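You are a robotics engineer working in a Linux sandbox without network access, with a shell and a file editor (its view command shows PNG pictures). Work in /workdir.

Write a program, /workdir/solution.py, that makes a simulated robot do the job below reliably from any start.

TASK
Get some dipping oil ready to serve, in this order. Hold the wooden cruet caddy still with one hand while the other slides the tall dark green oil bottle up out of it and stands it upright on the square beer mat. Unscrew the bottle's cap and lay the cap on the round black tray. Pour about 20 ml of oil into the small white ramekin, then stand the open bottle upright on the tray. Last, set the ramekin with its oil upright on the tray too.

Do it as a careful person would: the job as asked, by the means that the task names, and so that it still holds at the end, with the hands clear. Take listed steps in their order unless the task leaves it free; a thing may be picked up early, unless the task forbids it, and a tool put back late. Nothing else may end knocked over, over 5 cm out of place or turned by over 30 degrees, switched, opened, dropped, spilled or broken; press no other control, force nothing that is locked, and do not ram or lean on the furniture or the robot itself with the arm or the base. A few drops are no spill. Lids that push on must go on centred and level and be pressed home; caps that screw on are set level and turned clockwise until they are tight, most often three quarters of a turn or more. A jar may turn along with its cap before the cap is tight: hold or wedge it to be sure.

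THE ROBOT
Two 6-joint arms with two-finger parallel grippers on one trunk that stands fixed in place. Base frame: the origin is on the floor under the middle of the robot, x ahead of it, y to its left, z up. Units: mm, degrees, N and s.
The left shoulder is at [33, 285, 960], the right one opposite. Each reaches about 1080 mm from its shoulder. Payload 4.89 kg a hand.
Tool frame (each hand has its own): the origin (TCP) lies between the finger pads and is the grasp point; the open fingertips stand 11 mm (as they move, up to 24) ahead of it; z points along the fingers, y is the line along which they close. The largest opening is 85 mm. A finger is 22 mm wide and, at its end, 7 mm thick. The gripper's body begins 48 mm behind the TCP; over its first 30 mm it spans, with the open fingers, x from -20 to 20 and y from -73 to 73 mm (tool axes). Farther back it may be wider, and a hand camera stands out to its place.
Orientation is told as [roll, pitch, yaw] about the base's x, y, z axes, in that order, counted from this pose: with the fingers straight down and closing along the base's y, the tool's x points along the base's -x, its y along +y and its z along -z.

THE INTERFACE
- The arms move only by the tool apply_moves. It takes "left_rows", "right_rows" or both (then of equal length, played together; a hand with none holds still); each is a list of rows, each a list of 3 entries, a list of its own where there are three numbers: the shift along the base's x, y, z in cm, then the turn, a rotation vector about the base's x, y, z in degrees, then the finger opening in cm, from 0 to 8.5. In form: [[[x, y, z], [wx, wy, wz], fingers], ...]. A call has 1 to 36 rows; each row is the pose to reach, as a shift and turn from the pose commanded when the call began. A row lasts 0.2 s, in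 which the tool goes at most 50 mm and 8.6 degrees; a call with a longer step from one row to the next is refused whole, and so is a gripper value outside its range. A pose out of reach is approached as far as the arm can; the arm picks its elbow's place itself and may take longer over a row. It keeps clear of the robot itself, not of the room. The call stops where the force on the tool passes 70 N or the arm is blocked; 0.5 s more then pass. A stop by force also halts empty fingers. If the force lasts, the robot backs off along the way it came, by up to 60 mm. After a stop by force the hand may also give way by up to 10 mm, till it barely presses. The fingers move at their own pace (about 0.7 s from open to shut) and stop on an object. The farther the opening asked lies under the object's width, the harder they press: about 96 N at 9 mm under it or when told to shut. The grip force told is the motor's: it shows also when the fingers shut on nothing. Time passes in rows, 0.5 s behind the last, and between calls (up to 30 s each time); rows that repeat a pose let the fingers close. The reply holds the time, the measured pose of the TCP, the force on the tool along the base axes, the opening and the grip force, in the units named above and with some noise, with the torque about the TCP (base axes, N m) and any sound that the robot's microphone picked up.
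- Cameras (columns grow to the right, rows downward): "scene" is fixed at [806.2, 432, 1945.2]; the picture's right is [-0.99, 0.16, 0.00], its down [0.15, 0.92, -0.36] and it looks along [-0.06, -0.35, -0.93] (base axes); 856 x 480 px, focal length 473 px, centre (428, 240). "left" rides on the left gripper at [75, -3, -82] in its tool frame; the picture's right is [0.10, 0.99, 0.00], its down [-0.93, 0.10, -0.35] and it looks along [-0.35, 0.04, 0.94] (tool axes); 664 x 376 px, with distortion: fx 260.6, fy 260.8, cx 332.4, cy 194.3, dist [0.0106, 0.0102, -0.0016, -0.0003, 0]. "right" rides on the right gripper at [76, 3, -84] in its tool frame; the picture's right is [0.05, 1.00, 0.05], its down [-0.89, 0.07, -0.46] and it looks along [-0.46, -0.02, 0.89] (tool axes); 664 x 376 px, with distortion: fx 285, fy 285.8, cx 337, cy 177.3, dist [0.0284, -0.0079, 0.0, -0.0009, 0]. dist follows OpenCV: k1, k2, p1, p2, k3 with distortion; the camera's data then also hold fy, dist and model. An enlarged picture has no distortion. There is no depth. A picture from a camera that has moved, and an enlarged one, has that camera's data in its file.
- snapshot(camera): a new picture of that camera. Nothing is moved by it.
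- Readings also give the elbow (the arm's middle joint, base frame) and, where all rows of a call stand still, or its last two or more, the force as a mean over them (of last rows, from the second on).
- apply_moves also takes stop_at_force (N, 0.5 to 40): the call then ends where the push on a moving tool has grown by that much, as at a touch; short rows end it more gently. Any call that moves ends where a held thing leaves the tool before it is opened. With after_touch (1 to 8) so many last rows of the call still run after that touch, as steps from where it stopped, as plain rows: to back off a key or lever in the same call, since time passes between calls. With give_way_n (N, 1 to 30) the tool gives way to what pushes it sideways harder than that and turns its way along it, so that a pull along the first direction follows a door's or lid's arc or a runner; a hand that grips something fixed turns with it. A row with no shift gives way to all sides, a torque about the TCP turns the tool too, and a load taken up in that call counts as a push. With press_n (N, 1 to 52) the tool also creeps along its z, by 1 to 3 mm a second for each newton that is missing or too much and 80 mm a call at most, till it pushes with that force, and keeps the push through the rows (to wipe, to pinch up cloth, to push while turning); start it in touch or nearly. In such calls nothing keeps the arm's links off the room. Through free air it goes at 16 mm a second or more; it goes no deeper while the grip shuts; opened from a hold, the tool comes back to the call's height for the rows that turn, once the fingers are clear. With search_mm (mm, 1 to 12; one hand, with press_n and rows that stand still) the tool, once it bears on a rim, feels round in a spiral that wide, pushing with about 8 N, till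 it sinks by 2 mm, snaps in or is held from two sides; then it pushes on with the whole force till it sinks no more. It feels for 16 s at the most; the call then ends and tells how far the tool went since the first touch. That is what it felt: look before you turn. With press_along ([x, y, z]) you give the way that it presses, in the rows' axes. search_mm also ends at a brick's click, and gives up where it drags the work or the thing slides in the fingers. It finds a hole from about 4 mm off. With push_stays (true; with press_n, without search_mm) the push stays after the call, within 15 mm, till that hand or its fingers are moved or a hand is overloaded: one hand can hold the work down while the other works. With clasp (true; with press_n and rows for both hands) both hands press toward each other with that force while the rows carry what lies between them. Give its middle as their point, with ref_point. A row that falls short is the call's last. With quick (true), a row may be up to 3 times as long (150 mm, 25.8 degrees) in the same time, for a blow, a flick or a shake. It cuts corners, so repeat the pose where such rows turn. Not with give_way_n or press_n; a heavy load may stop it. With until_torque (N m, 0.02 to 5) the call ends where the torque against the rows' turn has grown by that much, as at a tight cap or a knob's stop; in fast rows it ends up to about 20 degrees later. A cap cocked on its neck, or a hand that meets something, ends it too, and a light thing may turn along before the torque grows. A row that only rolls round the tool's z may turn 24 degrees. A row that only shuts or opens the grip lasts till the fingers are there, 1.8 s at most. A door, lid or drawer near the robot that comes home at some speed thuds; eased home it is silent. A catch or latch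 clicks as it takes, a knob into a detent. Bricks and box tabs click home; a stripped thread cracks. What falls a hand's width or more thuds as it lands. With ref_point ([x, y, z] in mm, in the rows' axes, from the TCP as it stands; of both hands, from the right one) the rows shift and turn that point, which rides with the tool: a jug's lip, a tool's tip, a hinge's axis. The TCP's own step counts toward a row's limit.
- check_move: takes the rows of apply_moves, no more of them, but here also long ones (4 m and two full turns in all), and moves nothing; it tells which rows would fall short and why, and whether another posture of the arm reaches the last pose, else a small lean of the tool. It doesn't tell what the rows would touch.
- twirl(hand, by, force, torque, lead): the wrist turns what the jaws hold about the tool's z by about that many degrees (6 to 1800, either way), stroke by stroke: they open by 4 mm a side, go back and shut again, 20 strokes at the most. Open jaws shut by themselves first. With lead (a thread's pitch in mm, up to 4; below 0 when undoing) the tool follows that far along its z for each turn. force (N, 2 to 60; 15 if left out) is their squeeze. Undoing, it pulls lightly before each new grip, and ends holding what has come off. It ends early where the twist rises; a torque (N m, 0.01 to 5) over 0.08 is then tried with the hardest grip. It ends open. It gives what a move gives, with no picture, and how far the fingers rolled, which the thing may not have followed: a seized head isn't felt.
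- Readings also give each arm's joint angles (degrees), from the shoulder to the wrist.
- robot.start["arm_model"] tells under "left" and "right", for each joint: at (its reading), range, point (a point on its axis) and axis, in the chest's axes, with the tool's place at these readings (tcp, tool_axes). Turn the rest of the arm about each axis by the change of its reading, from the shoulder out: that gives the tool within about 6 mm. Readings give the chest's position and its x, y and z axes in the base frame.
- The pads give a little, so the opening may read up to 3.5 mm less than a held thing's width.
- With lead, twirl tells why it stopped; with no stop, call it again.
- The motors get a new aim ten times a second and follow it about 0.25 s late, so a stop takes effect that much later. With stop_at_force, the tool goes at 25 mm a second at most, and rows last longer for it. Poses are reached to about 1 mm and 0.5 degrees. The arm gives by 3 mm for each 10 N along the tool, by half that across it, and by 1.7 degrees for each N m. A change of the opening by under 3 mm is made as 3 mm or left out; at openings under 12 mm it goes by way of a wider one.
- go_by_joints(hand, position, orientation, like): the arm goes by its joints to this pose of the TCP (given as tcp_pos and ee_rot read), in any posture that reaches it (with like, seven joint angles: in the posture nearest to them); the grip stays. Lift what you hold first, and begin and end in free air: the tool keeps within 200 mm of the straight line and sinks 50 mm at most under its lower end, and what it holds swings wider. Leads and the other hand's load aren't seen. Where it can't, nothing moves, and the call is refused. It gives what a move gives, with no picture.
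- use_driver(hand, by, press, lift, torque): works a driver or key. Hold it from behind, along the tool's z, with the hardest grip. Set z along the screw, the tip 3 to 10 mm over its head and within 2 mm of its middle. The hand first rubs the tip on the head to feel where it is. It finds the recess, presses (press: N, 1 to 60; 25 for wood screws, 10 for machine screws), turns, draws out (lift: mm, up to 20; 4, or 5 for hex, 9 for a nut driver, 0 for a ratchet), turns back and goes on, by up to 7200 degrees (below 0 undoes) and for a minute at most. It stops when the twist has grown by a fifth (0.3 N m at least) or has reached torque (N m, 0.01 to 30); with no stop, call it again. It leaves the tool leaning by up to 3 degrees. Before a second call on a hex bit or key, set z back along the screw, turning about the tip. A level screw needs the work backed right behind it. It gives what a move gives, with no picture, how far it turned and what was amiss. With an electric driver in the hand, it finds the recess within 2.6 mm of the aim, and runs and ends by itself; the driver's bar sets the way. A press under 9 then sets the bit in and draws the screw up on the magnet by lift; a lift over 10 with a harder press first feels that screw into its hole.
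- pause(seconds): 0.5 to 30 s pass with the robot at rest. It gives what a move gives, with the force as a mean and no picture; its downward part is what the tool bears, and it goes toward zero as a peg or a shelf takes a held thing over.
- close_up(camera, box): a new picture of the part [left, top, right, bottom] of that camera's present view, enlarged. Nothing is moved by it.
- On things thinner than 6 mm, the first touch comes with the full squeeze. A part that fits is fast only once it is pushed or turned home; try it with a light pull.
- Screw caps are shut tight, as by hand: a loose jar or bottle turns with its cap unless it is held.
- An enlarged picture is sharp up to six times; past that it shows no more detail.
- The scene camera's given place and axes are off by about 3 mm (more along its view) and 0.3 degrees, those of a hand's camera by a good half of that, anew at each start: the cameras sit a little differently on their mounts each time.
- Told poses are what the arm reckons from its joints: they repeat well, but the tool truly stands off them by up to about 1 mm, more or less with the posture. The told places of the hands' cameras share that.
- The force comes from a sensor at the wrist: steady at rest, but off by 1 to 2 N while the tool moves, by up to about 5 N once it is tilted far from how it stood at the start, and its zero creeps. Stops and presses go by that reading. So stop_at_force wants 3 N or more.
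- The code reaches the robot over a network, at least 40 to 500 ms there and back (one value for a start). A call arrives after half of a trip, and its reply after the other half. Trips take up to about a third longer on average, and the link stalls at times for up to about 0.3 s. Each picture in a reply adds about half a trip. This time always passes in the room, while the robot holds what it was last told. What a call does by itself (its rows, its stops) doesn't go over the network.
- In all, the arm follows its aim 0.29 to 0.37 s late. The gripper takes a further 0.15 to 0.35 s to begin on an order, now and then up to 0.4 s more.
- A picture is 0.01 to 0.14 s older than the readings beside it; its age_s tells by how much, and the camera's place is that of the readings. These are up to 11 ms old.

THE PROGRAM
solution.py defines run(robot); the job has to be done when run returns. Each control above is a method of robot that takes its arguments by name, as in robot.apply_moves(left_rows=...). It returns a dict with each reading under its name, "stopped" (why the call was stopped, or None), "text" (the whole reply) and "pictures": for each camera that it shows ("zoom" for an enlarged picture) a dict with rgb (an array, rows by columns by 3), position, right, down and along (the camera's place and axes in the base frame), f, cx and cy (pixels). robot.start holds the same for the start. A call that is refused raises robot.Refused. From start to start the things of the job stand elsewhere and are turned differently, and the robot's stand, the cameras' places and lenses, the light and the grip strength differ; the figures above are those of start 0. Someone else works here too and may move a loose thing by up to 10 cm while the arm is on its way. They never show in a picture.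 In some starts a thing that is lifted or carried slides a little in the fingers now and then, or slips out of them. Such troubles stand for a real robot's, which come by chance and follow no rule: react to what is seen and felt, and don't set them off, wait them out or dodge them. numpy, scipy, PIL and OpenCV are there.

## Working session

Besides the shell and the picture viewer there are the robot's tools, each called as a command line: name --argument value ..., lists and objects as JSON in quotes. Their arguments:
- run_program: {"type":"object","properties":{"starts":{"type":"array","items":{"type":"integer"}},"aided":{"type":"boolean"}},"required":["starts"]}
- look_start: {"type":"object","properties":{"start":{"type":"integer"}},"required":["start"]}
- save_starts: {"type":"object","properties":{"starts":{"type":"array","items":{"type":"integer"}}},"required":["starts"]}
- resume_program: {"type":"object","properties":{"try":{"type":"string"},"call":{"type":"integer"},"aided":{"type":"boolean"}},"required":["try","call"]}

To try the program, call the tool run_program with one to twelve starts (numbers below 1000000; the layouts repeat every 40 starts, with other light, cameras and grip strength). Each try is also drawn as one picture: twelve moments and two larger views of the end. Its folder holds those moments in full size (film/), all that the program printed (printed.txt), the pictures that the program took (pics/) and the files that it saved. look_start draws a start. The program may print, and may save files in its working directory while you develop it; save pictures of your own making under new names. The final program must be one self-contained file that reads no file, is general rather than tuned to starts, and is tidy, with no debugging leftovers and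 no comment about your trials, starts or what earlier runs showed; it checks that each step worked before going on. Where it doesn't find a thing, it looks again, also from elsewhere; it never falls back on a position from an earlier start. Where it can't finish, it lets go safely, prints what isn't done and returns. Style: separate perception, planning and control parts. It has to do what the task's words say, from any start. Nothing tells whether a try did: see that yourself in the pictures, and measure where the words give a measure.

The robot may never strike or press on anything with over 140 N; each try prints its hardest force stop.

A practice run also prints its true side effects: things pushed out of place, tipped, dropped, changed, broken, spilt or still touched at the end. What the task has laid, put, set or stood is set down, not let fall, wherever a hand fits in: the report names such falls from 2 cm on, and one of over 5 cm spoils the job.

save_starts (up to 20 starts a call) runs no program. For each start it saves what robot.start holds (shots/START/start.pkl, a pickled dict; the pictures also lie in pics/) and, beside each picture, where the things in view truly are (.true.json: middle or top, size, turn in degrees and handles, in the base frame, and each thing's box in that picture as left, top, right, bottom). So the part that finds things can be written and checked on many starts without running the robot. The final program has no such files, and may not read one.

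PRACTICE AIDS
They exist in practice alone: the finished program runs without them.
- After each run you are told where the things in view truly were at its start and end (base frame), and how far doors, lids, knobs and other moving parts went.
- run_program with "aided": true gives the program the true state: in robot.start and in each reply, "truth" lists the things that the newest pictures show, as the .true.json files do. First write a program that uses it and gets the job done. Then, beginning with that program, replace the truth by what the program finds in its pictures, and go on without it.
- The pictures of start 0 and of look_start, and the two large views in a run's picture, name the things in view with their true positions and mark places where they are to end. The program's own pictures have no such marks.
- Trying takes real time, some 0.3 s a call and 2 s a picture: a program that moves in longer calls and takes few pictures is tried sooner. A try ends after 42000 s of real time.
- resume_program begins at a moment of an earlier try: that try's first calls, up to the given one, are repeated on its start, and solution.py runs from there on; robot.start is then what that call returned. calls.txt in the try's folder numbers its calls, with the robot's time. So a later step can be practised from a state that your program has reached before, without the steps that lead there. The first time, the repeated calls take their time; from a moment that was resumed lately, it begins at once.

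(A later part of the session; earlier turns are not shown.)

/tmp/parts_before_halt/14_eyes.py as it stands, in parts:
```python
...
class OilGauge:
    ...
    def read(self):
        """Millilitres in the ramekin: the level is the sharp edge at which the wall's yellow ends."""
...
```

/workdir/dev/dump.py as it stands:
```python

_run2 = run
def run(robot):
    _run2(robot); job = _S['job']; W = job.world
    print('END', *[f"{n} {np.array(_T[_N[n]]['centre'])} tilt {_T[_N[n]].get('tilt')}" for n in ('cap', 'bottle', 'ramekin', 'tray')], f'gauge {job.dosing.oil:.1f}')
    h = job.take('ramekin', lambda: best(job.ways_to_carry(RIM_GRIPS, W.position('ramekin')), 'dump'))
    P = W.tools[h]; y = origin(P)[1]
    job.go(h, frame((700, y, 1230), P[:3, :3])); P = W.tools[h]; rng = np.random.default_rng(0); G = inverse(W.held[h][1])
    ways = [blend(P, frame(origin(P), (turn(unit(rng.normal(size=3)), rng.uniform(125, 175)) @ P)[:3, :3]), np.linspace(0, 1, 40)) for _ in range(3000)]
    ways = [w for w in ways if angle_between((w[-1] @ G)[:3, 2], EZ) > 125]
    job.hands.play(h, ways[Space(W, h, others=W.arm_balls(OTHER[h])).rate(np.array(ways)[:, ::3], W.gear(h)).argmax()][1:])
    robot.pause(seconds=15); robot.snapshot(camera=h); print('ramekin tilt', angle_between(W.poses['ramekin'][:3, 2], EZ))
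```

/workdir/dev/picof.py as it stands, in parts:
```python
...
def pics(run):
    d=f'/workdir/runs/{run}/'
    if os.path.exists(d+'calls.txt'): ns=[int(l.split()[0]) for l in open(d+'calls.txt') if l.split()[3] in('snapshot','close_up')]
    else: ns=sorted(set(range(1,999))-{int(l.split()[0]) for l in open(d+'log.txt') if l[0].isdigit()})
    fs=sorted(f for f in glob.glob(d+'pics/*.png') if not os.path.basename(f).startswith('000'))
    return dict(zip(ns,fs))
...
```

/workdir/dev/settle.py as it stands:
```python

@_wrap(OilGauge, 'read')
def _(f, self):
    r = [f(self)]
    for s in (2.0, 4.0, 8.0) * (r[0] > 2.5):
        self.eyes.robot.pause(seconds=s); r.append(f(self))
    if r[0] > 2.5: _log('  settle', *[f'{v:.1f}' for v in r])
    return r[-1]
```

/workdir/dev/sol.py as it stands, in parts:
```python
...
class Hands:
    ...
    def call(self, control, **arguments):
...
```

```bash
cd /workdir && sed -i 's/\* (r\[0\] > 2.5)/* int(r[0] > 2.5)/' dev/settle.py && sh dev/build.sh dev/settle.py dev/dump.py && python -c "import ast;ast.parse(open('solution.py').read())" && cat parts/14_eyes.py
```

```text
ANYWHERE = np.diag([200.0, 200.0, 2.5]) ** 2     # the doubt about a thing of which only the height is known


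def fuse(sightings):
    """The pose that best agrees with the sightings, turned like the first, and the doubt that is left."""
    weights = np.linalg.inv([sighting.doubt for sighting in sightings])
    doubt = np.linalg.inv(weights.sum(0))
    position = doubt @ sum(weight @ origin(sighting.pose) for weight, sighting in zip(weights, sightings))
    return frame(position, sightings[0].pose[:3, :3]), doubt


def agreeing(sightings):
    """The strongest group of sightings that agree within their doubts, the best one first."""
    def agree(a, b):
        gap = origin(a.pose) - origin(b.pose)
        return gap @ np.linalg.solve(a.doubt + b.doubt, gap) < 3.2 ** 2

    groups = [[other for other in ranked(sightings) if agree(one, other)] for one in sightings if one.camera]
    return max(groups, key=lambda group: sum(sighting.merit for sighting in group), default=[])


class Eyes:
    """Takes the pictures and keeps the world's poses up to date."""

    def __init__(self, robot, world):
        self.robot, self.world = robot, world
        self.lenses = {camera: View(camera, picture) for camera, picture in robot.start["pictures"].items()}
        self.scene_error = np.zeros(3)
        self.doubts = {}
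        self.old_specks = None      # what looked like a loose cap from the outset

    def corrected(self, view):
        if view.camera == "scene":
            view.pose = frame(-self.scene_error) @ view.pose
        return view

    def lens(self, camera):
        """A camera as it stands now, without a new picture."""
        view = copy(self.lenses[camera])
        if camera in HANDS:
            view.pose = self.world.tools[camera] @ self.world.arms[camera].mount
        return self.corrected(view)

    def snapshot(self, camera):
        return self.corrected(View(camera, self.robot.snapshot(camera=camera)["pictures"][camera]))

    def close_up(self, camera, points, margin):
        lens = self.lens(camera)
        uv = lens.project(points)[0]
        margin = margin * lens.pixels_per_mm(points.mean(0))
        low = np.clip(uv.min(0) - margin, 0, lens.size - 24)
        high = np.clip(uv.max(0) + margin, low + 23, lens.size - 1)
        if np.any(high - low > 0.85 * lens.size):
            return self.snapshot(camera)
        reply = self.robot.close_up(camera=camera, box=[int(edge) for edge in (*low, *high)])
        return self.corrected(View(camera, reply["pictures"]["zoom"]))

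    def screens(self, *without):
        """Balls of all that may hide a thing."""
        arms = [self.world.arm_balls(hand) + (0, 0, 0, 2.0) for hand in HANDS]
        return np.vstack(arms + [self.world.thing_balls(without) + (0, 0, 0, 1.0)])

    def look(self, camera, name, outline, pose, margin):
        view = self.close_up(camera, transform(pose, outline.points), margin)
        return Look(view, outline, pose, self.screens(*self.world.parts(name)))

    def outline(self, name):
        if name == "bottle":
            return bottle_outline(self.world.capped, 110.0 if self.world.bottle_in_caddy() else 0.0)
        return OUTLINES[name]

    def cameras_on(self, name, least=IN_VIEW):
        """The cameras that should have a thing in view, the best one first."""
        outline, pose, worth = self.outline(name), self.world.poses[name], {}
        screens, middle = self.screens(*self.world.parts(name)), transform(pose, outline.middle[None])[0]
        for camera in HANDS if name == "bottle" else (*HANDS, "scene"):
            lens = self.lens(camera)
            points, _, _, shows = outline.seen(lens, pose)
            share = np.sum(shows & lens.shows(points, lens.nearness(screens))) / max(shows.sum(), 1)
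            grazing = name in ("mat", "tray", "ramekin") and unit(lens.eye - middle)[2] < 0.22
            if share > least and lens.project(middle)[1] > 60.0 and not grazing:
                worth[camera] = share ** 2 / (600.0 + norm(lens.eye - middle))
        return sorted(worth, key=worth.get, reverse=True)

    def sighting(self, name, camera, reach):
        """A thing as a camera sees it, where it was or else up to reach from there; None if it does not."""
        pose = self.world.poses[name]
        look = self.look(camera, name, self.outline(name), pose, reach + 15.0)
        poses, freedom = variants(name, pose)
        found = look.sight(pose[None], 16.0, freedom + "z")
        if found.merit < 0.5:
            elsewhere = look.sight(poses, reach, freedom + "z")
            if elsewhere.merit > found.merit + 0.1:
                found = elsewhere
        if name == "cap" and self.world.cap_tumbled and not found.convincing:
            found = lying_cap(self.close_up(camera, transform(pose, CAP_RADIUS * EZ[None]), 45.0), origin(pose))
        return found if found.convincing else None

    def locate(self, name, reach=115.0, wanted=2):
        """Looks for a thing near where it was; returns the sightings that placed it."""
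        before = self.world.poses[name]
        memory = Sighting(before, self.doubts.get(name, ANYWHERE) + 2.0 ** 2 * np.eye(3))
        sightings, group, seen = [memory], [], []
        for camera in self.cameras_on(name):
            if len(seen) < wanted:
                sightings += filter(None, [self.sighting(name, camera, reach)])
                group = agreeing(sightings)
                seen = [sighting for sighting in group if sighting.camera]
        if sum(sighting.merit for sighting in group) < 0.4:
            return []
        pose, self.doubts[name] = fuse(seen + [memory if len(group) > len(seen) else Sighting(before, ANYWHERE)])
        if name == "caddy" and pose[:3, 0] @ before[:3, 0] < 0:
            pose = pose @ turn(EZ, 180.0)
        self.world.set_pose(name, pose)
        return seen

    def bottle_slide(self, hand):
        """The pose to which the bottle has slid in a hand's fingers, or None if it has stayed put."""
        height, opening = origin(self.world.held[hand][1])[2], self.world.openings[hand]
        felt = np.interp(opening, (21.0, 49.0), (231.0, 177.0), right=0.0)      # below there it is thicker
        pivot, pose = max(height, felt) * EZ, self.world.poses["bottle"] @ slide(EZ, height)
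        outline = self.outline("bottle").about(pivot)
        looks = [self.look(camera, "bottle", outline, pose, 70.0) for camera in self.cameras_on("bottle", 0.15)]
        if looks:
            amounts, gain = fit_slide(looks, pose, TAPER_SLIDE if 23.5 < opening < 49.0 else BODY_SLIDE)
            pose = nudge(pose, SLIDE, amounts) if gain > 16.0 else pose
        pose = pose @ frame(-pivot)
        moved = transform(pose - self.world.poses["bottle"], np.array([0 * EZ, BOTTLE_HEIGHT * EZ]))
        return pose if norm(moved).max() > 7.0 else None

    def scan(self, view, name):
        """Places anywhere on the table where a picture may show a thing, the likeliest first."""
        middle = np.array([TABLE_X.mean(), TABLE_Y.mean(), self.world.table_z])
        poses, freedom = variants(name, frame(middle))
        if name == "tray":
            poses, freedom = np.array([nudge(poses[0], "w", [size]) for size in spread(14.0, 2.0)]), "xyw"
        outline, screens = OUTLINES[name], self.screens(*self.world.poses)
        places = search([Look(view, outline, poses[0], screens)], poses, TABLE_REACH, 6)
        fits = [Look(view, outline, pose, screens).refine(pose, freedom) for pose in places]
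        others = [self.world.footprint(other) for other in self.world.poses if other != name]
        return [fit.pose for fit in ranked(fits) if all(outside_hull(other, origin(fit.pose)) > 0 for other in others)]

    def discover(self, name, views):
        """Searches whole pictures for a thing and confirms it in close-ups; returns those sightings."""
        for view in views:
            for pose in self.scan(view, name):
                self.world.poses[name], self.doubts[name] = pose, np.diag([200.0, 200.0, 10.0]) ** 2
                group = self.locate(name, 30.0, 3)
                if sum(sighting.merit for sighting in group) > 0.55:
                    return group
        self.world.poses.pop(name, None)
        return []

    def discover_bottle(self):
        """Finds the bottle in the caddy, and turns the caddy's frame so that the bottle stands at -x."""
        world = self.world
        world.poses["bottle"], self.doubts["bottle"] = frame(world.position("caddy") + CADDY_FLOOR * EZ), ANYWHERE
        if not (self.locate("bottle", 60.0) and world.bottle_in_caddy()):
            del world.poses["bottle"]
            return False
        if (world.position("bottle") - world.position("caddy")) @ world.poses["caddy"][:3, 0] > 0:
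            world.poses["caddy"] = world.poses["caddy"] @ turn(EZ, 180.0)
        return True

    def discover_cap(self, camera):
        """Searches a whole picture for a speck that was not there at first, and confirms it as the cap in close-ups."""
        world, before, view = self.world, self.world.poses["cap"], self.snapshot(camera)
        feet = grid(TABLE_X, TABLE_Y, [world.table_z])
        free = [outside_hull(world.footprint(name), feet) > 12.0 for name in ("caddy", "ramekin", "mat")]
        free += [outside_hull(world.table, feet) < 150.0, self.old_specks.query(feet)[0] > 20.0,
                 view.shows(feet + CAP_RADIUS * EZ, view.nearness(self.screens("cap")))]
        contrast = speck_contrast(view, feet) * np.all(free, 0)
        world.cap_tumbled = True
        for _ in range(3):
            if contrast.max() > 0.4:
                foot = feet[contrast.argmax()]
                world.poses["cap"], self.doubts["cap"] = frame((*foot[:2], world.ground(foot))), ANYWHERE
                if sum(sighting.merit for sighting in self.locate("cap", 20.0)) > 0.33:
                    return True
                contrast[norm(feet - foot) < 3 * CAP_RADIUS] = 0.0
        world.poses["cap"] = before
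        return False

    def level(self, groups):
        """Stands the things on the table, and takes the scene camera's error from their first sightings."""
        world, errors = self.world, []
        for name, group in groups.items():
            on_table = Sighting(frame((*world.position(name)[:2], world.table_z)), ANYWHERE * np.diag([1, 1, 0.1]))
            world.poses[name], self.doubts[name] = fuse(group + [on_table])
            errors += [origin(one.pose) - world.position(name) for one in group
                       if one.camera == "scene" and len(group) > 1 and name != "tray"]
        self.scene_error = np.median(errors, 0) if errors else np.zeros(3)

    def discover_clutter(self, views):
        """Finds what else stands on the table: the menu, and low things along the side that it stands on."""
        world, views = self.world, [self.corrected(view) for view in views]
        cells = grid(TABLE_X, TABLE_Y, [world.table_z])
        self.old_specks = cKDTree(cells[speck_contrast(views[0], cells) > 0.3])
        menu = find_menu(views, world.table_z, self.screens())
        if menu is not None:
            menu_balls = placed(menu, SOLIDS["menu"])
            cells = world.back_corner(cells, origin(menu))
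            cells = cells[~looks_bare(views[0], cells, np.vstack([self.screens(), menu_balls + (0, 0, 0, 3.0)]))]
            columns = cells + np.arange(CLUTTER_HEIGHT, 0.0, -20.0)[:, None, None] * EZ
            world.clutter = np.vstack([menu_balls, *balls_at(columns, GRAIN)])
            world.outline_work(menu_balls)


class OilGauge:
    """Reads the oil in the ramekin from how high it stands on the wall that faces a hand's camera."""

    FLOOR, FLOOR_RADIUS, FLARE = 8.0, 36.8, 0.09
    FILM = 2.0      # depth of a puddle that does not yet cover the floor
    HEIGHTS = np.arange(3.0, 36.0, 0.2)

    def __init__(self, eyes, camera):
        self.eyes, self.camera, self.pose = eyes, camera, eyes.world.poses["ramekin"]
        self.framed = transform(self.pose, OUTLINES["ramekin"].points)

    def look(self):
        """A new look at the ramekin, which has to be still in its place."""
        view = self.eyes.close_up(self.camera, self.framed, 12.0)
        look = Look(view, OUTLINES["ramekin"], self.pose, self.eyes.screens("ramekin") + (0, 0, 0, 4.0))
        found = look.refine(self.pose, "xyz")
        if found.match < 0.75 or norm(np.cross(origin(found.pose - self.pose), view.pose[:3, 2])) > 8.0:
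            raise Failure("the ramekin is not where it was")
        self.pose = found.pose
        return look

    def colours(self, look, points):
        """Log colours at points inside the ramekin, masked where something hides them."""
        view, eye = look.view, look.view.eye - origin(self.pose)
        at_rim = points + (eye - points) * ((RAMEKIN_HEIGHT - points[..., 2:]) / (eye[2] - points[..., 2:]))
        uv = view.project(points + origin(self.pose))[0]
        hidden = (norm(at_rim[..., :2]) > 38.5) | ~view.shows(points + origin(self.pose), look.nearness)
        return [np.ma.array(channel, mask=hidden) for channel in np.moveaxis(sample(view.log_colour(blur=0.8), uv), -1, 0)]

    def volume(self, level):
        depth = level - self.FLOOR
        return np.pi * (self.FLOOR_RADIUS + self.FLARE * depth / 2) ** 2 * depth / 1000.0

    def read(self):
        """Millilitres in the ramekin: the level is the sharp edge at which the wall's yellow ends."""
        look = self.look()
        radii = self.FLOOR_RADIUS + self.FLARE * (self.HEIGHTS - self.FLOOR)
        around = heading(azimuth(origin(self.pose) - look.view.eye) + np.arange(-45.0, 45.0, 0.5))
        _, green, blue = self.colours(look, radii[:, None, None] * around + self.HEIGHTS[:, None, None] * EZ)
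        white = np.ma.median((green - blue)[self.HEIGHTS > 22.0])
        yellow = (np.ma.median(green - blue, 1) - white).filled(0.0)
        level = self.HEIGHTS[np.argmin(yellow > max(0.12, 0.35 * yellow[:10].mean()))]
        if level > self.FLOOR + 1.0:
            level = step_position(self.HEIGHTS, np.gradient(blue, axis=0).mean(1).filled(0.0), level)

        floor = grid(spread(36.0, 1.5), spread(36.0, 1.5), [self.FLOOR])
        _, green, blue = self.colours(look, floor[norm(floor[:, :2]) < self.FLOOR_RADIUS - 3.0])
        wet = np.sum((green - blue).filled(0.0) > white + 0.18) / max(green.count(), 1)
        return max(wet * self.volume(self.FLOOR + self.FILM), self.volume(level))


def step_position(places, slope, near):
    """The middle of the steepest rise near a place."""
    slope = np.convolve(slope, np.hanning(11), "same") * (np.abs(places - near) < 2.5)
    top = np.maximum(slope - 0.6 * slope.max(), 0)
    return places @ top / top.sum() if top.any() else near
```

run_program --starts '[177,168,181]' --aided true

```text
start 177: the program ran to its end; ended at 755 s after 411 calls; force stops 0; side effects: oil ramekin tipped; spilled 20 ml or g; oil ramekin is still touched; something was spilt; picture: runs/035_start177/film.png
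truly, at the start (base frame, mm): cruet caddy middle [909.0, 0.0, 931.0], turned 153.0 degrees; tall oil bottle middle [944.0, -32.0, 902.0], turned -107.0 degrees; beer mat middle [955.0, -360.0, 739.0], turned 34.0 degrees; round tray middle [753.0, 408.0, 751.0], turned -91.0 degrees; ramekin middle [817.0, -208.0, 761.0], turned 30.0 degrees
truly, at the end (base frame, mm): cruet caddy middle [909.0, 0.0, 931.0], turned 153.0 degrees; tall oil bottle middle [645.0, 347.0, 899.0], turned -128.0 degrees; beer mat middle [955.0, -360.0, 739.0], turned 34.0 degrees; round tray middle [753.0, 408.0, 751.0], turned -91.0 degrees; ramekin middle [745.0, 352.0, 1239.0], turned -125.0 degrees
truly, parts that move: menu left panel turns from 172 (shut) to 0 (open) degrees: 41 at the start, 41 to 41 on the way, 41 at the end; menu right panel turns from 172 (shut) to 0 (open) degrees: 43 at the start, 43 to 43 on the way, 43 at the end
#395 Done, with about 20 ml of oil in the ramekin.
#395 END cap [705. 281. 753.] tilt 0 bottle [645. 347. 899.] tilt 0 ramekin [815. 329. 765.] tilt 0 tray [753. 408. 751.] tilt 0 gauge 19.8
#409 ramekin tilt 128.13713866088284

start 168: the program ran to its end; ended at 865 s after 446 calls; force stops 0; side effects: oil ramekin tipped; spilled 21 ml or g; oil ramekin is still touched; something was spilt; picture: runs/035_start168/film.png
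truly, at the start (base frame, mm): cruet caddy middle [878.0, 213.0, 929.0], turned 11.0 degrees; tall oil bottle middle [845.0, 209.0, 901.0], turned -85.0 degrees; beer mat middle [909.0, -186.0, 737.0], turned 112.0 degrees; round tray middle [758.0, 740.0, 749.0], turned -177.0 degrees; ramekin middle [638.0, 204.0, 759.0], turned 29.0 degrees
truly, at the end (base frame, mm): cruet caddy middle [878.0, 213.0, 929.0], turned 11.0 degrees; tall oil bottle middle [818.0, 661.0, 897.0], turned -44.0 degrees; beer mat middle [909.0, -186.0, 737.0], turned 112.0 degrees; round tray middle [758.0, 740.0, 749.0], turned -177.0 degrees; ramekin middle [713.0, 766.0, 1228.0], turned -148.0 degrees
truly, parts that move: menu left panel turns from 172 (shut) to 0 (open) degrees: 41 at the start, 41 to 41 on the way, 41 at the end; menu right panel turns from 172 (shut) to 0 (open) degrees: 43 at the start, 43 to 43 on the way, 43 at the end
#99 slid [-3.8 -5.5 -0.6  0. ] 43
#133 slid [ 0.2 -6.1 -1.1  0. ] 40
#133 Trying to pour the oil: the bottle has slid in the fingers, or the ramekin has been moved
#243 slid [ 3.6  4.7 -1.8  0. ] 30
#342 slid [ 0.3  4.2  4.3 -0. ] 49
#432 Done, with about 21 ml of oil in the ramekin.
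#432 END cap [752. 627. 751.] tilt 0 bottle [818. 661. 897.] tilt 0 ramekin [687. 696. 763.] tilt 0 tray [758. 740. 749.] tilt 0 gauge 21.0
#444 ramekin tilt 129.112198921843

start 181: the program ran to its end; ended at 841 s after 418 calls; force stops 0; side effects: oil ramekin tipped; spilled 20 ml or g; oil ramekin is still touched; something was spilt; picture: runs/035_start181/film.png
truly, at the start (base frame, mm): cruet caddy middle [838.0, 121.0, 929.0], turned -92.0 degrees; tall oil bottle middle [851.0, 164.0, 901.0], turned -142.0 degrees; beer mat middle [984.0, -249.0, 738.0], turned 114.0 degrees; round tray middle [806.0, 460.0, 749.0], turned 151.0 degrees; ramekin middle [802.0, -178.0, 760.0], turned 33.0 degrees; lid middle [851.0, 164.0, 1050.0], turned -142.0 degrees
truly, at the end (base frame, mm): cruet caddy middle [837.0, 123.0, 929.0], turned -93.0 degrees; tall oil bottle middle [703.0, 405.0, 897.0], turned 165.0 degrees; beer mat middle [984.0, -249.0, 738.0], turned 114.0 degrees; round tray middle [806.0, 460.0, 749.0], turned 151.0 degrees; ramekin middle [722.0, 521.0, 1215.0], turned -48.0 degrees
truly, parts that move: menu right panel turns from 172 (shut) to 0 (open) degrees: 43 at the start, 43 to 43 on the way, 43 at the end; menu left panel turns from 172 (shut) to 0 (open) degrees: 41 at the start, 41 to 41 on the way, 41 at the end
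#169 slid [-1.2 -0.2 -1.8 -0. ] 28
#178 slid [-0.1  1.9 -2.6 -0. ] 17
#217 slid [1.7 1.4 3.5 0. ] 33
#319 slid [ 1.4 -4.3  3.4 -0. ] 22
#403 Done, with about 21 ml of oil in the ramekin.
#403 END cap [760. 342. 752.] tilt 0 bottle [703. 405. 897.] tilt 0 ramekin [846. 441. 764.] tilt 0 tray [806. 460. 749.] tilt 0 gauge 20.6
#416 ramekin tilt 125.33974065458152
```

```bash
cd /workdir && for r in runs/035_start*; do echo $r; grep -E '^  (dash|settle)' $r/log.txt | tr '\n' ';' | sed 's/  */ /g' | fold -w 220; echo; grep -c "leant on" $r/log.txt; done
```

```text
runs/035_start168
 dash 67.00 x3 -> 0.0; dash 72.92 x3 -> 0.0; dash 77.93 x3 -> 0.0; dash 80.82 x3 -> 0.0; dash 82.57 x3 -> 0.0; dash 83.80 x3 -> 0.0; dash 84.90 x3 -> 0.0; dash 86.00 x3 -> 0.0; dash 87.10 x3 -> 0.0; dash 88.20 x3 -> 0.0;
 dash 89.30 x3 -> 0.0; dash 90.40 x3 -> 0.0; dash 91.50 x3 -> 0.0; dash 92.60 x3 -> 0.0; dash 93.70 x3 -> 2.2; settle 7.9 6.6 7.9 7.7; dash 93.97 x2 -> 7.7; settle 7.4 8.2 8.9 8.1; dash 93.66 x2 -> 8.1; settle 8.3 6.7 8.
7 7.8; dash 94.07 x1 -> 7.8; settle 9.4 8.2 8.2 8.5; dash 93.52 x2 -> 8.5; settle 8.5 8.1 8.6 8.6; dash 93.87 x1 -> 8.6; settle 8.6 9.2 10.1 10.2; dash 94.31 x1 -> 10.2; settle 8.6 8.9 8.9 8.9; dash 94.36 x1 -> 8.9; sett
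le 14.0 14.3 16.1 16.1; dash 94.81 x1 -> 16.1; settle 16.1 16.1 16.0 16.2; dash 93.51 x1 -> 16.2; settle 16.1 16.1 16.0 16.1; dash 93.93 x1 -> 16.1; settle 15.1 15.2 17.0 17.0; dash 94.38 x1 -> 17.0; settle 20.0 20.7 20.
8 21.0; dash 94.63 x1 -> 21.0;
0
runs/035_start177
 dash 67.00 x3 -> 0.0; dash 72.92 x3 -> 0.0; dash 77.93 x3 -> 0.0; dash 80.82 x3 -> 0.0; dash 82.57 x3 -> 0.0; dash 83.80 x3 -> 0.0; dash 84.90 x3 -> 0.0; dash 86.00 x3 -> 0.0; dash 87.10 x3 -> 0.0; dash 88.20 x3 -> 0.0;
 dash 89.30 x3 -> 0.0; dash 90.40 x3 -> 0.0; dash 91.50 x3 -> 0.0; settle 4.3 3.8 4.2 4.3; dash 92.60 x3 -> 4.3; settle 6.6 7.4 7.6 7.7; dash 92.69 x2 -> 7.7; settle 7.1 8.0 8.1 7.2; dash 92.67 x2 -> 7.2; settle 8.1 8.2 
7.9 7.8; dash 93.12 x2 -> 7.8; settle 8.6 8.2 8.6 8.2; dash 93.49 x2 -> 8.2; settle 10.8 10.7 11.4 11.5; dash 93.89 x1 -> 11.5; settle 12.2 14.9 15.0 15.0; dash 93.54 x1 -> 15.0; settle 15.2 15.4 15.4 15.3; dash 93.14 x1
 -> 15.3; settle 13.3 13.5 15.5 15.6; dash 93.50 x1 -> 15.6; settle 13.3 15.9 16.0 15.9; dash 93.89 x1 -> 15.9; settle 14.4 17.8 17.9 17.8; dash 94.25 x1 -> 17.8; settle 16.5 19.8 19.8 19.8; dash 94.25 x1 -> 19.8;
0
runs/035_start181
 dash 67.00 x3 -> 0.0; dash 72.92 x3 -> 0.0; dash 77.93 x3 -> 0.0; dash 80.82 x3 -> 0.0; dash 81.57 x3 -> 0.0; dash 83.10 x3 -> 0.0; dash 83.20 x3 -> 0.0; dash 84.30 x3 -> 0.0; dash 85.40 x3 -> 0.0; dash 86.50 x3 -> 0.0;
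 dash 87.60 x3 -> 0.0; dash 88.70 x3 -> 0.0; dash 89.80 x3 -> 0.0; settle 6.5 7.3 7.1 7.1; dash 90.90 x3 -> 7.1; settle 6.8 6.3 7.2 6.7; dash 89.75 x2 -> 6.7; settle 7.0 7.2 7.1 7.2; dash 90.20 x2 -> 7.2; settle 6.6 6.8 
6.8 6.9; dash 90.58 x2 -> 6.9; settle 7.3 7.4 7.3 7.4; dash 91.03 x2 -> 7.4; settle 6.6 7.1 6.8 6.9; dash 91.42 x2 -> 6.9; settle 6.2 6.0 7.5 7.3; dash 91.87 x2 -> 7.3; settle 7.3 7.5 7.9 7.9; dash 92.26 x2 -> 7.9; settl
e 8.4 8.4 8.0 8.3; dash 92.63 x2 -> 8.3; settle 8.3 8.2 8.4 8.4; dash 93.02 x1 -> 8.4; settle 18.3 20.7 20.7 20.6; dash 93.44 x1 -> 20.6;
0
```

```bash
cd /workdir && grep -n "class Dosing" -A62 parts/20_plan.py; grep -n "class Pouring" -B8 -A75 parts/20_plan.py
```

```text
579:class Dosing:
580-    """Plans the dashes in which the oil is poured: for each the bottle leans on briefly and comes back."""
581-
582-    WANTED, ENOUGH = 20.0, 18.5     # ml
583-    FLOW = 4.5                      # ml a second that a dash should give
584-    YIELD = 22.0                    # ml that one more degree lets out of the bottle when it is about level
585-    SWING = 7.0
586-
587-    def __init__(self):
588-        self.oil, self.tilt = 0.0, 67.0
589-
590-    @property
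591-    def rows(self):
592-        """How many rows the next dash stays at its full lean."""
593-        return int(np.clip((self.WANTED - self.oil) / 6.0, 1, 3))
594-
595-    def dash(self):
596-        """The bottle's lean, row by row, with a rest in which the oil settles."""
597-        if self.tilt > POUR_TILTS[-1]:
598-            raise Failure("no more oil comes")
599-        return self.tilt - self.SWING * np.r_[1.0, 0.6, 0.15, [0.0] * self.rows, 0.5, [1.0] * 10]
600-
601-    def note(self, oil):
602-        """Sets the next lean by what the last dash gave."""
603-        dose = max(oil - self.oil, 0.0)
604-        flow = dose / ((self.rows + 0.7) * ROW_TIME)
605-        step = np.interp(self.tilt, (60.0, 73.0, 80.0, 83.0), (7.0, 5.0, 2.0, 1.1))
606-        self.tilt += step if oil < 0.3 else min((dose + 2.0 * (self.FLOW - flow)) / self.YIELD, 0.5) * step
607-        self.oil = oil
608-
609-
610-def viewpoints(space, target, distances, elevations, width):
611-    """Tool poses from which the hand's camera has a clear sight of a target, with their merits."""
612-    distance, elevation, yaw = grid(distances, elevations, np.arange(-170.0, 180.0, 10.0)).T
613-    eyes = target + distance[:, None] * -tool_axes(yaw, elevation)[:, :3, 2]
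614-    axes = tool_axes(yaw, elevation + 10.0)
615-    poses = frame(eyes - origin(axes @ space.arm.mount)) @ axes
616-    merits = space.rate(poses[:, None], gripper_balls(85.0), np.where(origin(poses)[:, 0] > ROOM_START, 0.0, -np.inf))
617-    alive, share = np.isfinite(merits), np.linspace(0.03, 0.9, 30)
618-    rays = balls_at(target + share[:, None] * (eyes[alive, None] - target), width * (1 - share))
619-    merits[alive] += np.where(space.distance(rays).min(-1) > 0, -0.04 * distance[alive], -np.inf)
620-    return poses, merits
621-
622-
623-def plan_watch(world, pouring):
624-    """The pose, with its merit, from which the free hand best sees the oil rise in the ramekin."""
625-    poses = pouring.poses(world, POUR_TILTS[::2])
626-    sweep = Space(world, pouring.hand).sweep(poses, world.gear(pouring.hand))
627-    target = world.position("ramekin") + 8.0 * EZ
628-    watcher = OTHER[pouring.hand]
629-    sight_space = Space(world, watcher, ["ramekin", "bottle"], np.vstack(sweep[5:8]))
630-    views, merits = viewpoints(sight_space, target, (240, 330, 440, 580, 740), (40, 48, 56), 26.0)
631-    merits = Space(world, watcher, ["bottle"], np.vstack(sweep)).rate(views[:, None], gripper_balls(85.0), merits)
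632-    body = origin(poses[6] @ inverse(world.held[pouring.hand][1])) - target
633-    aside = np.abs(wrap(azimuth(origin(views) - target) - azimuth(body)))
634-    merits += np.interp(aside, (0, 70, 125, 180), (0, 21, 21, 11))
635-    return views[merits.argmax()], merits.max()
636-
637-
638-def pourings(world, hand, count=5):
639-    """The best few ways to pour that the other hand can watch.
640-
641-    The flatter the tool, the less the bottle's lean changes if it swivels between the fingers.
550-                            for stance in cap_stances(beside, frame(spots[index]))]
551-    return best(options, "bring the cap within reach")
552-
553-
554-POUR_TILTS = np.arange(40.0, 105.0, 4.0)
555-
556-
557-@dataclass
558:class Pouring:
559-    """A way to pour: the tool keeps a yaw and a pitch, and rolls to one side."""
560-    merit: float
561-    hand: str
562-    yaw: float
563-    pitch: float
564-    side: int
565-
566-    def poses(self, world, tilts):
567-        """Tool poses that lean the bottle by these angles with its mouth low over the ramekin."""
568-        bottle = inverse(world.held[self.hand][1])
569-        rolls = self.side * np.arange(0.0, 171.0, 2.0)
570-        leans = angle_between((tool_axes(self.yaw, self.pitch, rolls) @ bottle)[:, :3, 2], EZ)
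571-        tools = tool_axes(self.yaw, self.pitch, np.interp(tilts, leans, rolls))
572-        along = (tools @ bottle)[..., :3, 2]
573-        rise, run = along[..., 2], norm(along[..., :2])
574-        height = np.maximum(RAMEKIN_HEIGHT + 32.0, TRAY_RIM + 10.0 + 27.0 * run + BOTTLE_HEIGHT * rise)
575-        mouth = world.position("ramekin") + height[..., None] * EZ - 5.0 * unit(along * (1, 1, 0))
576-        return frame(mouth - origin(tools @ bottle) - BOTTLE_HEIGHT * along) @ tools
577-
578-
579-class Dosing:
580-    """Plans the dashes in which the oil is poured: for each the bottle leans on briefly and comes back."""
581-
582-    WANTED, ENOUGH = 20.0, 18.5     # ml
583-    FLOW = 4.5                      # ml a second that a dash should give
584-    YIELD = 22.0                    # ml that one more degree lets out of the bottle when it is about level
585-    SWING = 7.0
586-
587-    def __init__(self):
588-        self.oil, self.tilt = 0.0, 67.0
589-
590-    @property
591-    def rows(self):
592-        """How many rows the next dash stays at its full lean."""
593-        return int(np.clip((self.WANTED - self.oil) / 6.0, 1, 3))
594-
595-    def dash(self):
596-        """The bottle's lean, row by row, with a rest in which the oil settles."""
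597-        if self.tilt > POUR_TILTS[-1]:
598-            raise Failure("no more oil comes")
599-        return self.tilt - self.SWING * np.r_[1.0, 0.6, 0.15, [0.0] * self.rows, 0.5, [1.0] * 10]
600-
601-    def note(self, oil):
602-        """Sets the next lean by what the last dash gave."""
603-        dose = max(oil - self.oil, 0.0)
604-        flow = dose / ((self.rows + 0.7) * ROW_TIME)
605-        step = np.interp(self.tilt, (60.0, 73.0, 80.0, 83.0), (7.0, 5.0, 2.0, 1.1))
606-        self.tilt += step if oil < 0.3 else min((dose + 2.0 * (self.FLOW - flow)) / self.YIELD, 0.5) * step
607-        self.oil = oil
608-
609-
610-def viewpoints(space, target, distances, elevations, width):
611-    """Tool poses from which the hand's camera has a clear sight of a target, with their merits."""
612-    distance, elevation, yaw = grid(distances, elevations, np.arange(-170.0, 180.0, 10.0)).T
613-    eyes = target + distance[:, None] * -tool_axes(yaw, elevation)[:, :3, 2]
614-    axes = tool_axes(yaw, elevation + 10.0)
615-    poses = frame(eyes - origin(axes @ space.arm.mount)) @ axes
616-    merits = space.rate(poses[:, None], gripper_balls(85.0), np.where(origin(poses)[:, 0] > ROOM_START, 0.0, -np.inf))
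617-    alive, share = np.isfinite(merits), np.linspace(0.03, 0.9, 30)
618-    rays = balls_at(target + share[:, None] * (eyes[alive, None] - target), width * (1 - share))
619-    merits[alive] += np.where(space.distance(rays).min(-1) > 0, -0.04 * distance[alive], -np.inf)
620-    return poses, merits
621-
622-
623-def plan_watch(world, pouring):
624-    """The pose, with its merit, from which the free hand best sees the oil rise in the ramekin."""
625-    poses = pouring.poses(world, POUR_TILTS[::2])
626-    sweep = Space(world, pouring.hand).sweep(poses, world.gear(pouring.hand))
627-    target = world.position("ramekin") + 8.0 * EZ
628-    watcher = OTHER[pouring.hand]
629-    sight_space = Space(world, watcher, ["ramekin", "bottle"], np.vstack(sweep[5:8]))
630-    views, merits = viewpoints(sight_space, target, (240, 330, 440, 580, 740), (40, 48, 56), 26.0)
631-    merits = Space(world, watcher, ["bottle"], np.vstack(sweep)).rate(views[:, None], gripper_balls(85.0), merits)
632-    body = origin(poses[6] @ inverse(world.held[pouring.hand][1])) - target
633-    aside = np.abs(wrap(azimuth(origin(views) - target) - azimuth(body)))
```

```bash
cd /workdir && cat dev/oilmont.py && cat dev/picof.py && grep -E '^  (oil|dash)' runs/035_start181/log.txt | tr '\n' ';' | sed 's/  */ /g' | fold -w 220 | tail -8; ls runs/035_start181/pics | wc -l
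```

```text
"""python dev/oilmont.py RUN [count] : the last gauge pictures with their readings -> /tmp/a.png"""
import sys,re,cv2,numpy as np;sys.path.insert(0,'/workdir/dev')
from picof import pics
run=sys.argv[1];P=pics(run);R=re.findall(r'oil #(\d+) (\S+)',open(f'/workdir/runs/{run}/log.txt').read())[-int((sys.argv+[12])[2]):];ims=[]
for n,v in R:
    im=cv2.imread(P[int(n)])[::-1,::-1];h,w=im.shape[:2];im=cv2.resize(im[h//8:h*3//4,w//7:-w//7],(450,330));cv2.putText(im,f'#{n} {v}',(3,18),0,.6,(0,255,255),2);ims.append(im)
while len(ims)%4: ims.append(0*ims[0])
cv2.imwrite('/tmp/a.png',np.vstack([np.hstack(ims[i:i+4]) for i in range(0,len(ims),4)]))
"""python dev/picof.py run call... -> picture paths of these calls"""
import sys,glob,os,re
def pics(run):
    d=f'/workdir/runs/{run}/'
    if os.path.exists(d+'calls.txt'): ns=[int(l.split()[0]) for l in open(d+'calls.txt') if l.split()[3] in('snapshot','close_up')]
    else: ns=sorted(set(range(1,999))-{int(l.split()[0]) for l in open(d+'log.txt') if l[0].isdigit()})
    fs=sorted(f for f in glob.glob(d+'pics/*.png') if not os.path.basename(f).startswith('000'))
    return dict(zip(ns,fs))
if __name__=='__main__':
    p=pics(sys.argv[1]);print(*[p[int(n)] for n in sys.argv[2:]])
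 oil #150 0.0; oil #155 0.0; dash 67.00 x3 -> 0.0; oil #159 0.0; dash 72.92 x3 -> 0.0; oil #163 0.0; dash 77.93 x3 -> 0.0; oil #167 0.0; dash 80.82 x3 -> 0.0; oil #172 0.0; dash 81.57 x3 -> 0.0; oil #176 0.0; dash 83.10 
x3 -> 0.0; oil #181 0.0; dash 83.20 x3 -> 0.0; oil #185 0.0; dash 84.30 x3 -> 0.0; oil #189 0.0; dash 85.40 x3 -> 0.0; oil #193 0.0; dash 86.50 x3 -> 0.0; oil #197 0.0; dash 87.60 x3 -> 0.0; oil #201 0.0; dash 88.70 x3 -
> 0.0; oil #205 0.0; dash 89.80 x3 -> 0.0; oil #209 6.5; oil #211 7.3; oil #213 7.1; oil #215 7.1; dash 90.90 x3 -> 7.1; oil #220 6.8; oil #222 6.3; oil #224 7.2; oil #226 6.7; dash 89.75 x2 -> 6.7; oil #230 7.0; oil #23
2 7.2; oil #234 7.1; oil #236 7.2; dash 90.20 x2 -> 7.2; oil #240 6.6; oil #242 6.8; oil #244 6.8; oil #246 6.9; dash 90.58 x2 -> 6.9; oil #250 7.3; oil #252 7.4; oil #254 7.3; oil #256 7.4; dash 91.03 x2 -> 7.4; oil #26
0 6.6; oil #262 7.1; oil #264 6.8; oil #266 6.9; dash 91.42 x2 -> 6.9; oil #270 6.2; oil #272 6.0; oil #274 7.5; oil #276 7.3; dash 91.87 x2 -> 7.3; oil #280 7.3; oil #282 7.5; oil #284 7.9; oil #286 7.9; dash 92.26 x2 -
> 7.9; oil #290 8.4; oil #292 8.4; oil #294 8.0; oil #296 8.3; dash 92.63 x2 -> 8.3; oil #300 8.3; oil #302 8.2; oil #304 8.4; oil #306 8.4; dash 93.02 x1 -> 8.4; oil #310 18.3; oil #312 20.7; oil #314 20.7; oil #316 20.
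6; dash 93.44 x1 -> 20.6;514
```

```bash
cd /workdir && head -5 runs/035_start181/calls.txt; ls runs/035_start181/pics | head -12; cat > dev/oilmont2.py <<'E'
"""python dev/oilmont2.py RUN call... : these gauge pictures with their readings -> /tmp/a.png"""
import sys,re,cv2,numpy as np;sys.path.insert(0,'/workdir/dev')
from picof import pics
run=sys.argv[1];P=pics(run);R=dict(re.findall(r'oil #(\d+) (\S+)',open(f'/workdir/runs/{run}/log.txt').read()));ims=[]
for n in sys.argv[2:]:
    im=cv2.imread(P[int(n)])[::-1,::-1];h,w=im.shape[:2];im=cv2.resize(im[h//8:h*3//4,w//7:-w//7],(450,330));cv2.putText(im,f'#{n} {R[n]}',(3,18),0,.6,(0,255,255),2);ims.append(im)
while len(ims)%4: ims.append(0*ims[0])
cv2.imwrite('/tmp/a.png',np.vstack([np.hstack(ims[i:i+4]) for i in range(0,len(ims),4)]))
E
python dev/oilmont2.py 035_start181 205 209 215 226 236 246 256 266 276 286 296 300 306 310 312 316
```

```text
1 0.2 s snapshot
2 5.1 s apply_moves
3 8.0 s apply_moves
4 8.3 s snapshot
5 8.9 s snapshot
000_left.json
000_left.png
000_right.json
000_right.png
000_scene.json
000_scene.png
001_scene.json
001_scene.png
005_scene.json
005_scene.png
006_left.json
006_left.png
```

View /tmp/a.png

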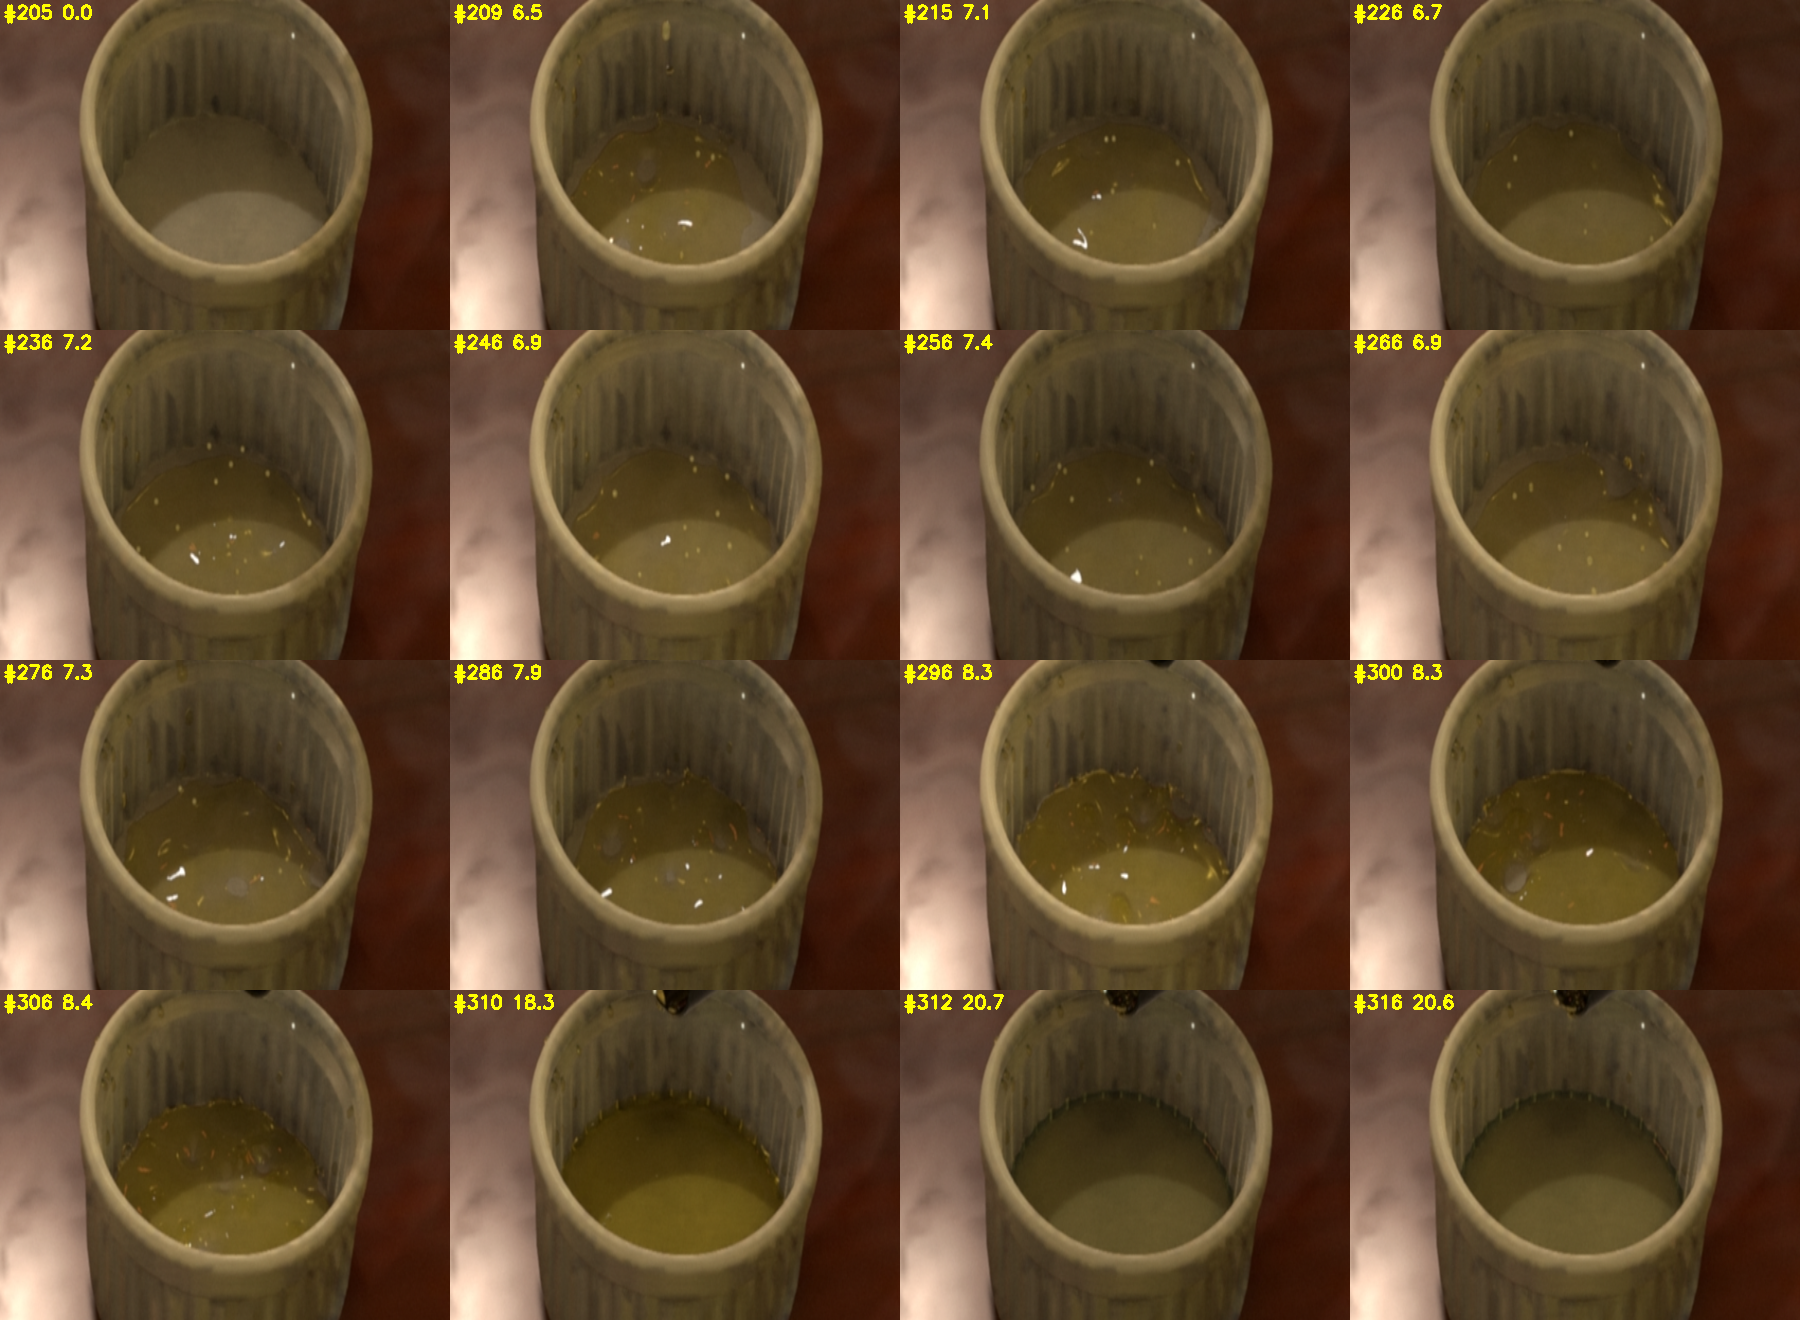

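```bash
cd /workdir && grep -l OilGauge dev/*.py; sed -n '/^class View/,/^def /p' parts/10_see.py | head -80; sed -n '/^def pourings/,$p' parts/20_plan.py; ls runs | tr '\n' ' ' | fold -w 220; cat runs/035_start181/pics/*zoom.json | head -c 600
```

```text
dev/hook.py
dev/mock.py
dev/settle.py
dev/sol.py
dev/t10.py
class View:
    """A picture with the camera that took it."""

    def __init__(self, camera, picture):
        self.camera = camera
        self.rgb = np.asarray(picture["rgb"])
        self.size = np.array(self.rgb.shape[1::-1])
        axes = np.column_stack([picture["right"], picture["down"], picture["along"]])
        self.pose = frame(picture["position"], Rotation.from_matrix(axes).as_matrix())
        self.focal = np.array([picture["f"], picture.get("fy", picture["f"])], float)
        self.centre = np.array([picture["cx"], picture["cy"]], float) - 0.5
        self.distortion = picture.get("dist")

    @property
    def eye(self):
        return origin(self.pose)

    def project(self, points):
        """Pixel coordinates and depths of points."""
        local = (np.asarray(points, float) - self.eye) @ self.pose[:3, :3]
        xy = local[..., :2] / np.maximum(local[..., 2:], 1.0)
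        if self.distortion is not None:
            k1, k2, p1, p2, k3 = self.distortion
            x, y = np.moveaxis(np.clip(xy, -1.5, 1.5), -1, 0)
            r2 = x * x + y * y
            xy = xy * (1 + r2 * (k1 + r2 * (k2 + r2 * k3)))[..., None] + np.stack(
                [2 * p1 * x * y + p2 * (r2 + 2 * x * x), p1 * (r2 + 2 * y * y) + 2 * p2 * x * y], -1)
        return xy * self.focal + self.centre, local[..., 2]

    def pixels_per_mm(self, point):
        return self.focal[0] / max(self.project(point)[1], 40.0)

    def log_colour(self, shrink=1.0, blur=1.0):
        """The picture in logarithms, where shade and colour cast only add a constant."""
        rgb = self.rgb.astype(np.float32)
        if shrink < 1.0:
            rgb = cv2.resize(rgb, None, fx=shrink, fy=shrink, interpolation=cv2.INTER_AREA)
        return np.log(cv2.GaussianBlur(rgb, (0, 0), blur) + 12.0)

    def nearness(self, balls):
        """For each pixel, 1 / the distance of the nearest of the balls (x, y, z, radius) that it shows."""
        image = np.zeros(self.rgb.shape[:2], np.float32)
        balls = balls[self.project(balls[:, :3])[1] > balls[:, 3] + 5.0]
        sight, distances = unit(balls[:, :3] - self.eye), norm(balls[:, :3] - self.eye)
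        across = unit(np.cross(sight, self.pose[:3, 1]))
        circle = heading(np.arange(0, 360, 30))[:, :2] @ np.stack([across, np.cross(sight, across)], 1)
        corners = np.clip(self.project(balls[:, None, :3] + balls[:, None, 3:] * circle)[0], -2e4, 2e4)
        for index in np.argsort(-distances):
            cv2.fillConvexPoly(image, corners[index].round().astype(np.int32), 1 / distances[index])
        return cv2.dilate(image, np.ones((3, 3), np.uint8))

    def shows(self, points, nearness):
        """Which of the points are in the picture, with nothing nearer in front of them."""
        return sample(nearness, self.project(points)[0], 1) * (norm(points - self.eye) + 20.0) < 1


def sample(image, uv, outside=None):
def pourings(world, hand, count=5):
    """The best few ways to pour that the other hand can watch.

    The flatter the tool, the less the bottle's lean changes if it swivels between the fingers.
    """
    ways = [Pouring(0.0, hand, *way) for way in product(range(-130, 131, 10), (15, 26, 35, 45, 55), (1, -1))]
    paths, options = np.array([way.poses(world, POUR_TILTS) for way in ways]), []
    steadiness = np.interp([way.pitch for way in ways], (15, 26, 35, 55), (15, 11, -2, -16))
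    merits = Space(world, hand, ["ramekin"]).rate(paths, world.gear(hand), steadiness)
    for index in np.argsort(-merits)[:np.isfinite(merits).sum()]:
        way = ways[index]
        if sum(np.isfinite(option.merit) for option in options) < count and not any(
                way.side == other.side and abs(way.yaw - other.yaw) < 15 for other in options):
            way.merit = merits[index] + 0.4 * plan_watch(world, way)[1]
            options.append(way)
    return [way for way in options if np.isfinite(way.merit)]


def plan_lookout(world, hand, others):
    """A pose back from the table, out of the other arm's way, from which the hand overlooks the work."""
    side = -world.arms[hand].sign
    positions = grid((420, 500), world.middle[1] + side * np.arange(140.0, 600.0, 60.0),
                     world.table_z + np.array([480.0, 600.0]))
    poses = frame(positions) @ tool_axes(azimuth(world.middle + 100.0 * EX - positions), 62.0)
    usual = np.array([500.0, 0.6 * world.middle[1] + side * 330.0, world.table_z + 480.0])
    merits = 8.0 * (norm(positions - origin(world.tools[hand])) < 10.0) - 0.03 * norm(positions - usual)
    merits = Space(world, hand, others=others + (0, 0, 0, 25.0)).rate(poses[:, None], gripper_balls(85.0), merits)
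    if not np.isfinite(merits.max()):
        raise Failure(f"the {hand} hand finds no place to wait")
    return poses[merits.argmax()]


003_start0 004_start7 005_start7 006_start7 007_start7 008_start7 009_start7 010_start0 010_start11 010_start13 010_start15 010_start18 010_start24 010_start34 010_start36 010_start38 010_start39 010_start4 010_start9 01
1_start0 011_start13 011_start38 011_start7 012_start13 013_start43 013_start44 013_start46 013_start49 013_start51 013_start54 013_start62 013_start64 013_start69 013_start7 013_start73 013_start76 015_start44 015_start
54 015_start73 015_start76 016_start100 016_start44 016_start54 016_start81 016_start82 016_start85 016_start88 016_start90 016_start92 016_start96 016_start97 016_start99 017_start100 017_start21 017_start23 017_start29
 017_start90 017_start99 018_start99 019_start25 019_start26 019_start27 019_start28 020_start0 021_start0 022_start25 022_start26 022_start28 023_start28 023_start31 023_start35 023_start37 024_start102 024_start105 024
_start110 024_start112 024_start116 024_start121 026_start104 026_start129 026_start130 026_start142 026_start156 027_start129 028_start129 029_start129 030_start130 030_start83 030_start94 031_start161 031_start162 031_
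start163 031_start165 031_start166 032_start161 032_start162 032_start165 032_start166 032_start167 033_start168 033_start172 033_start174 033_start177 033_start179 033_start180 034_start168 034_start177 034_start181 035
_start168 035_start177 035_start181 {"position": [408.7, -357.0, 1259.2], "right": [-0.5831, 0.8097, -0.0658], "down": [0.4408, 0.3833, 0.8116], "along": [0.6825, 0.4442, -0.5804], "f": 1612.0, "cx": 766.9, "cy": 462.1, "age_s": 0.11}{"position": [409.3, 410.5, 1264.0], "right": [0.5409, 0.8375, -0.0778], "down": [0.5368, -0.2725, 0.7985], "along": [0.6476, -0.4737, -0.5969], "f": 2313.5, "cx": 795.6, "cy": 41.4, "age_s": 0.119}{"position": [491.0, 334.0, 2098.4], "right": [-0.8502, -0.5265, 0.0], "down": [-0.5181, 0.8368, -0.1771], "along": [0.0932, -0.1506, -0.9842], "f": 3651.7, "cx": 714.5, "cy": 1463.2, "age_s": 0.109}{"pos
```

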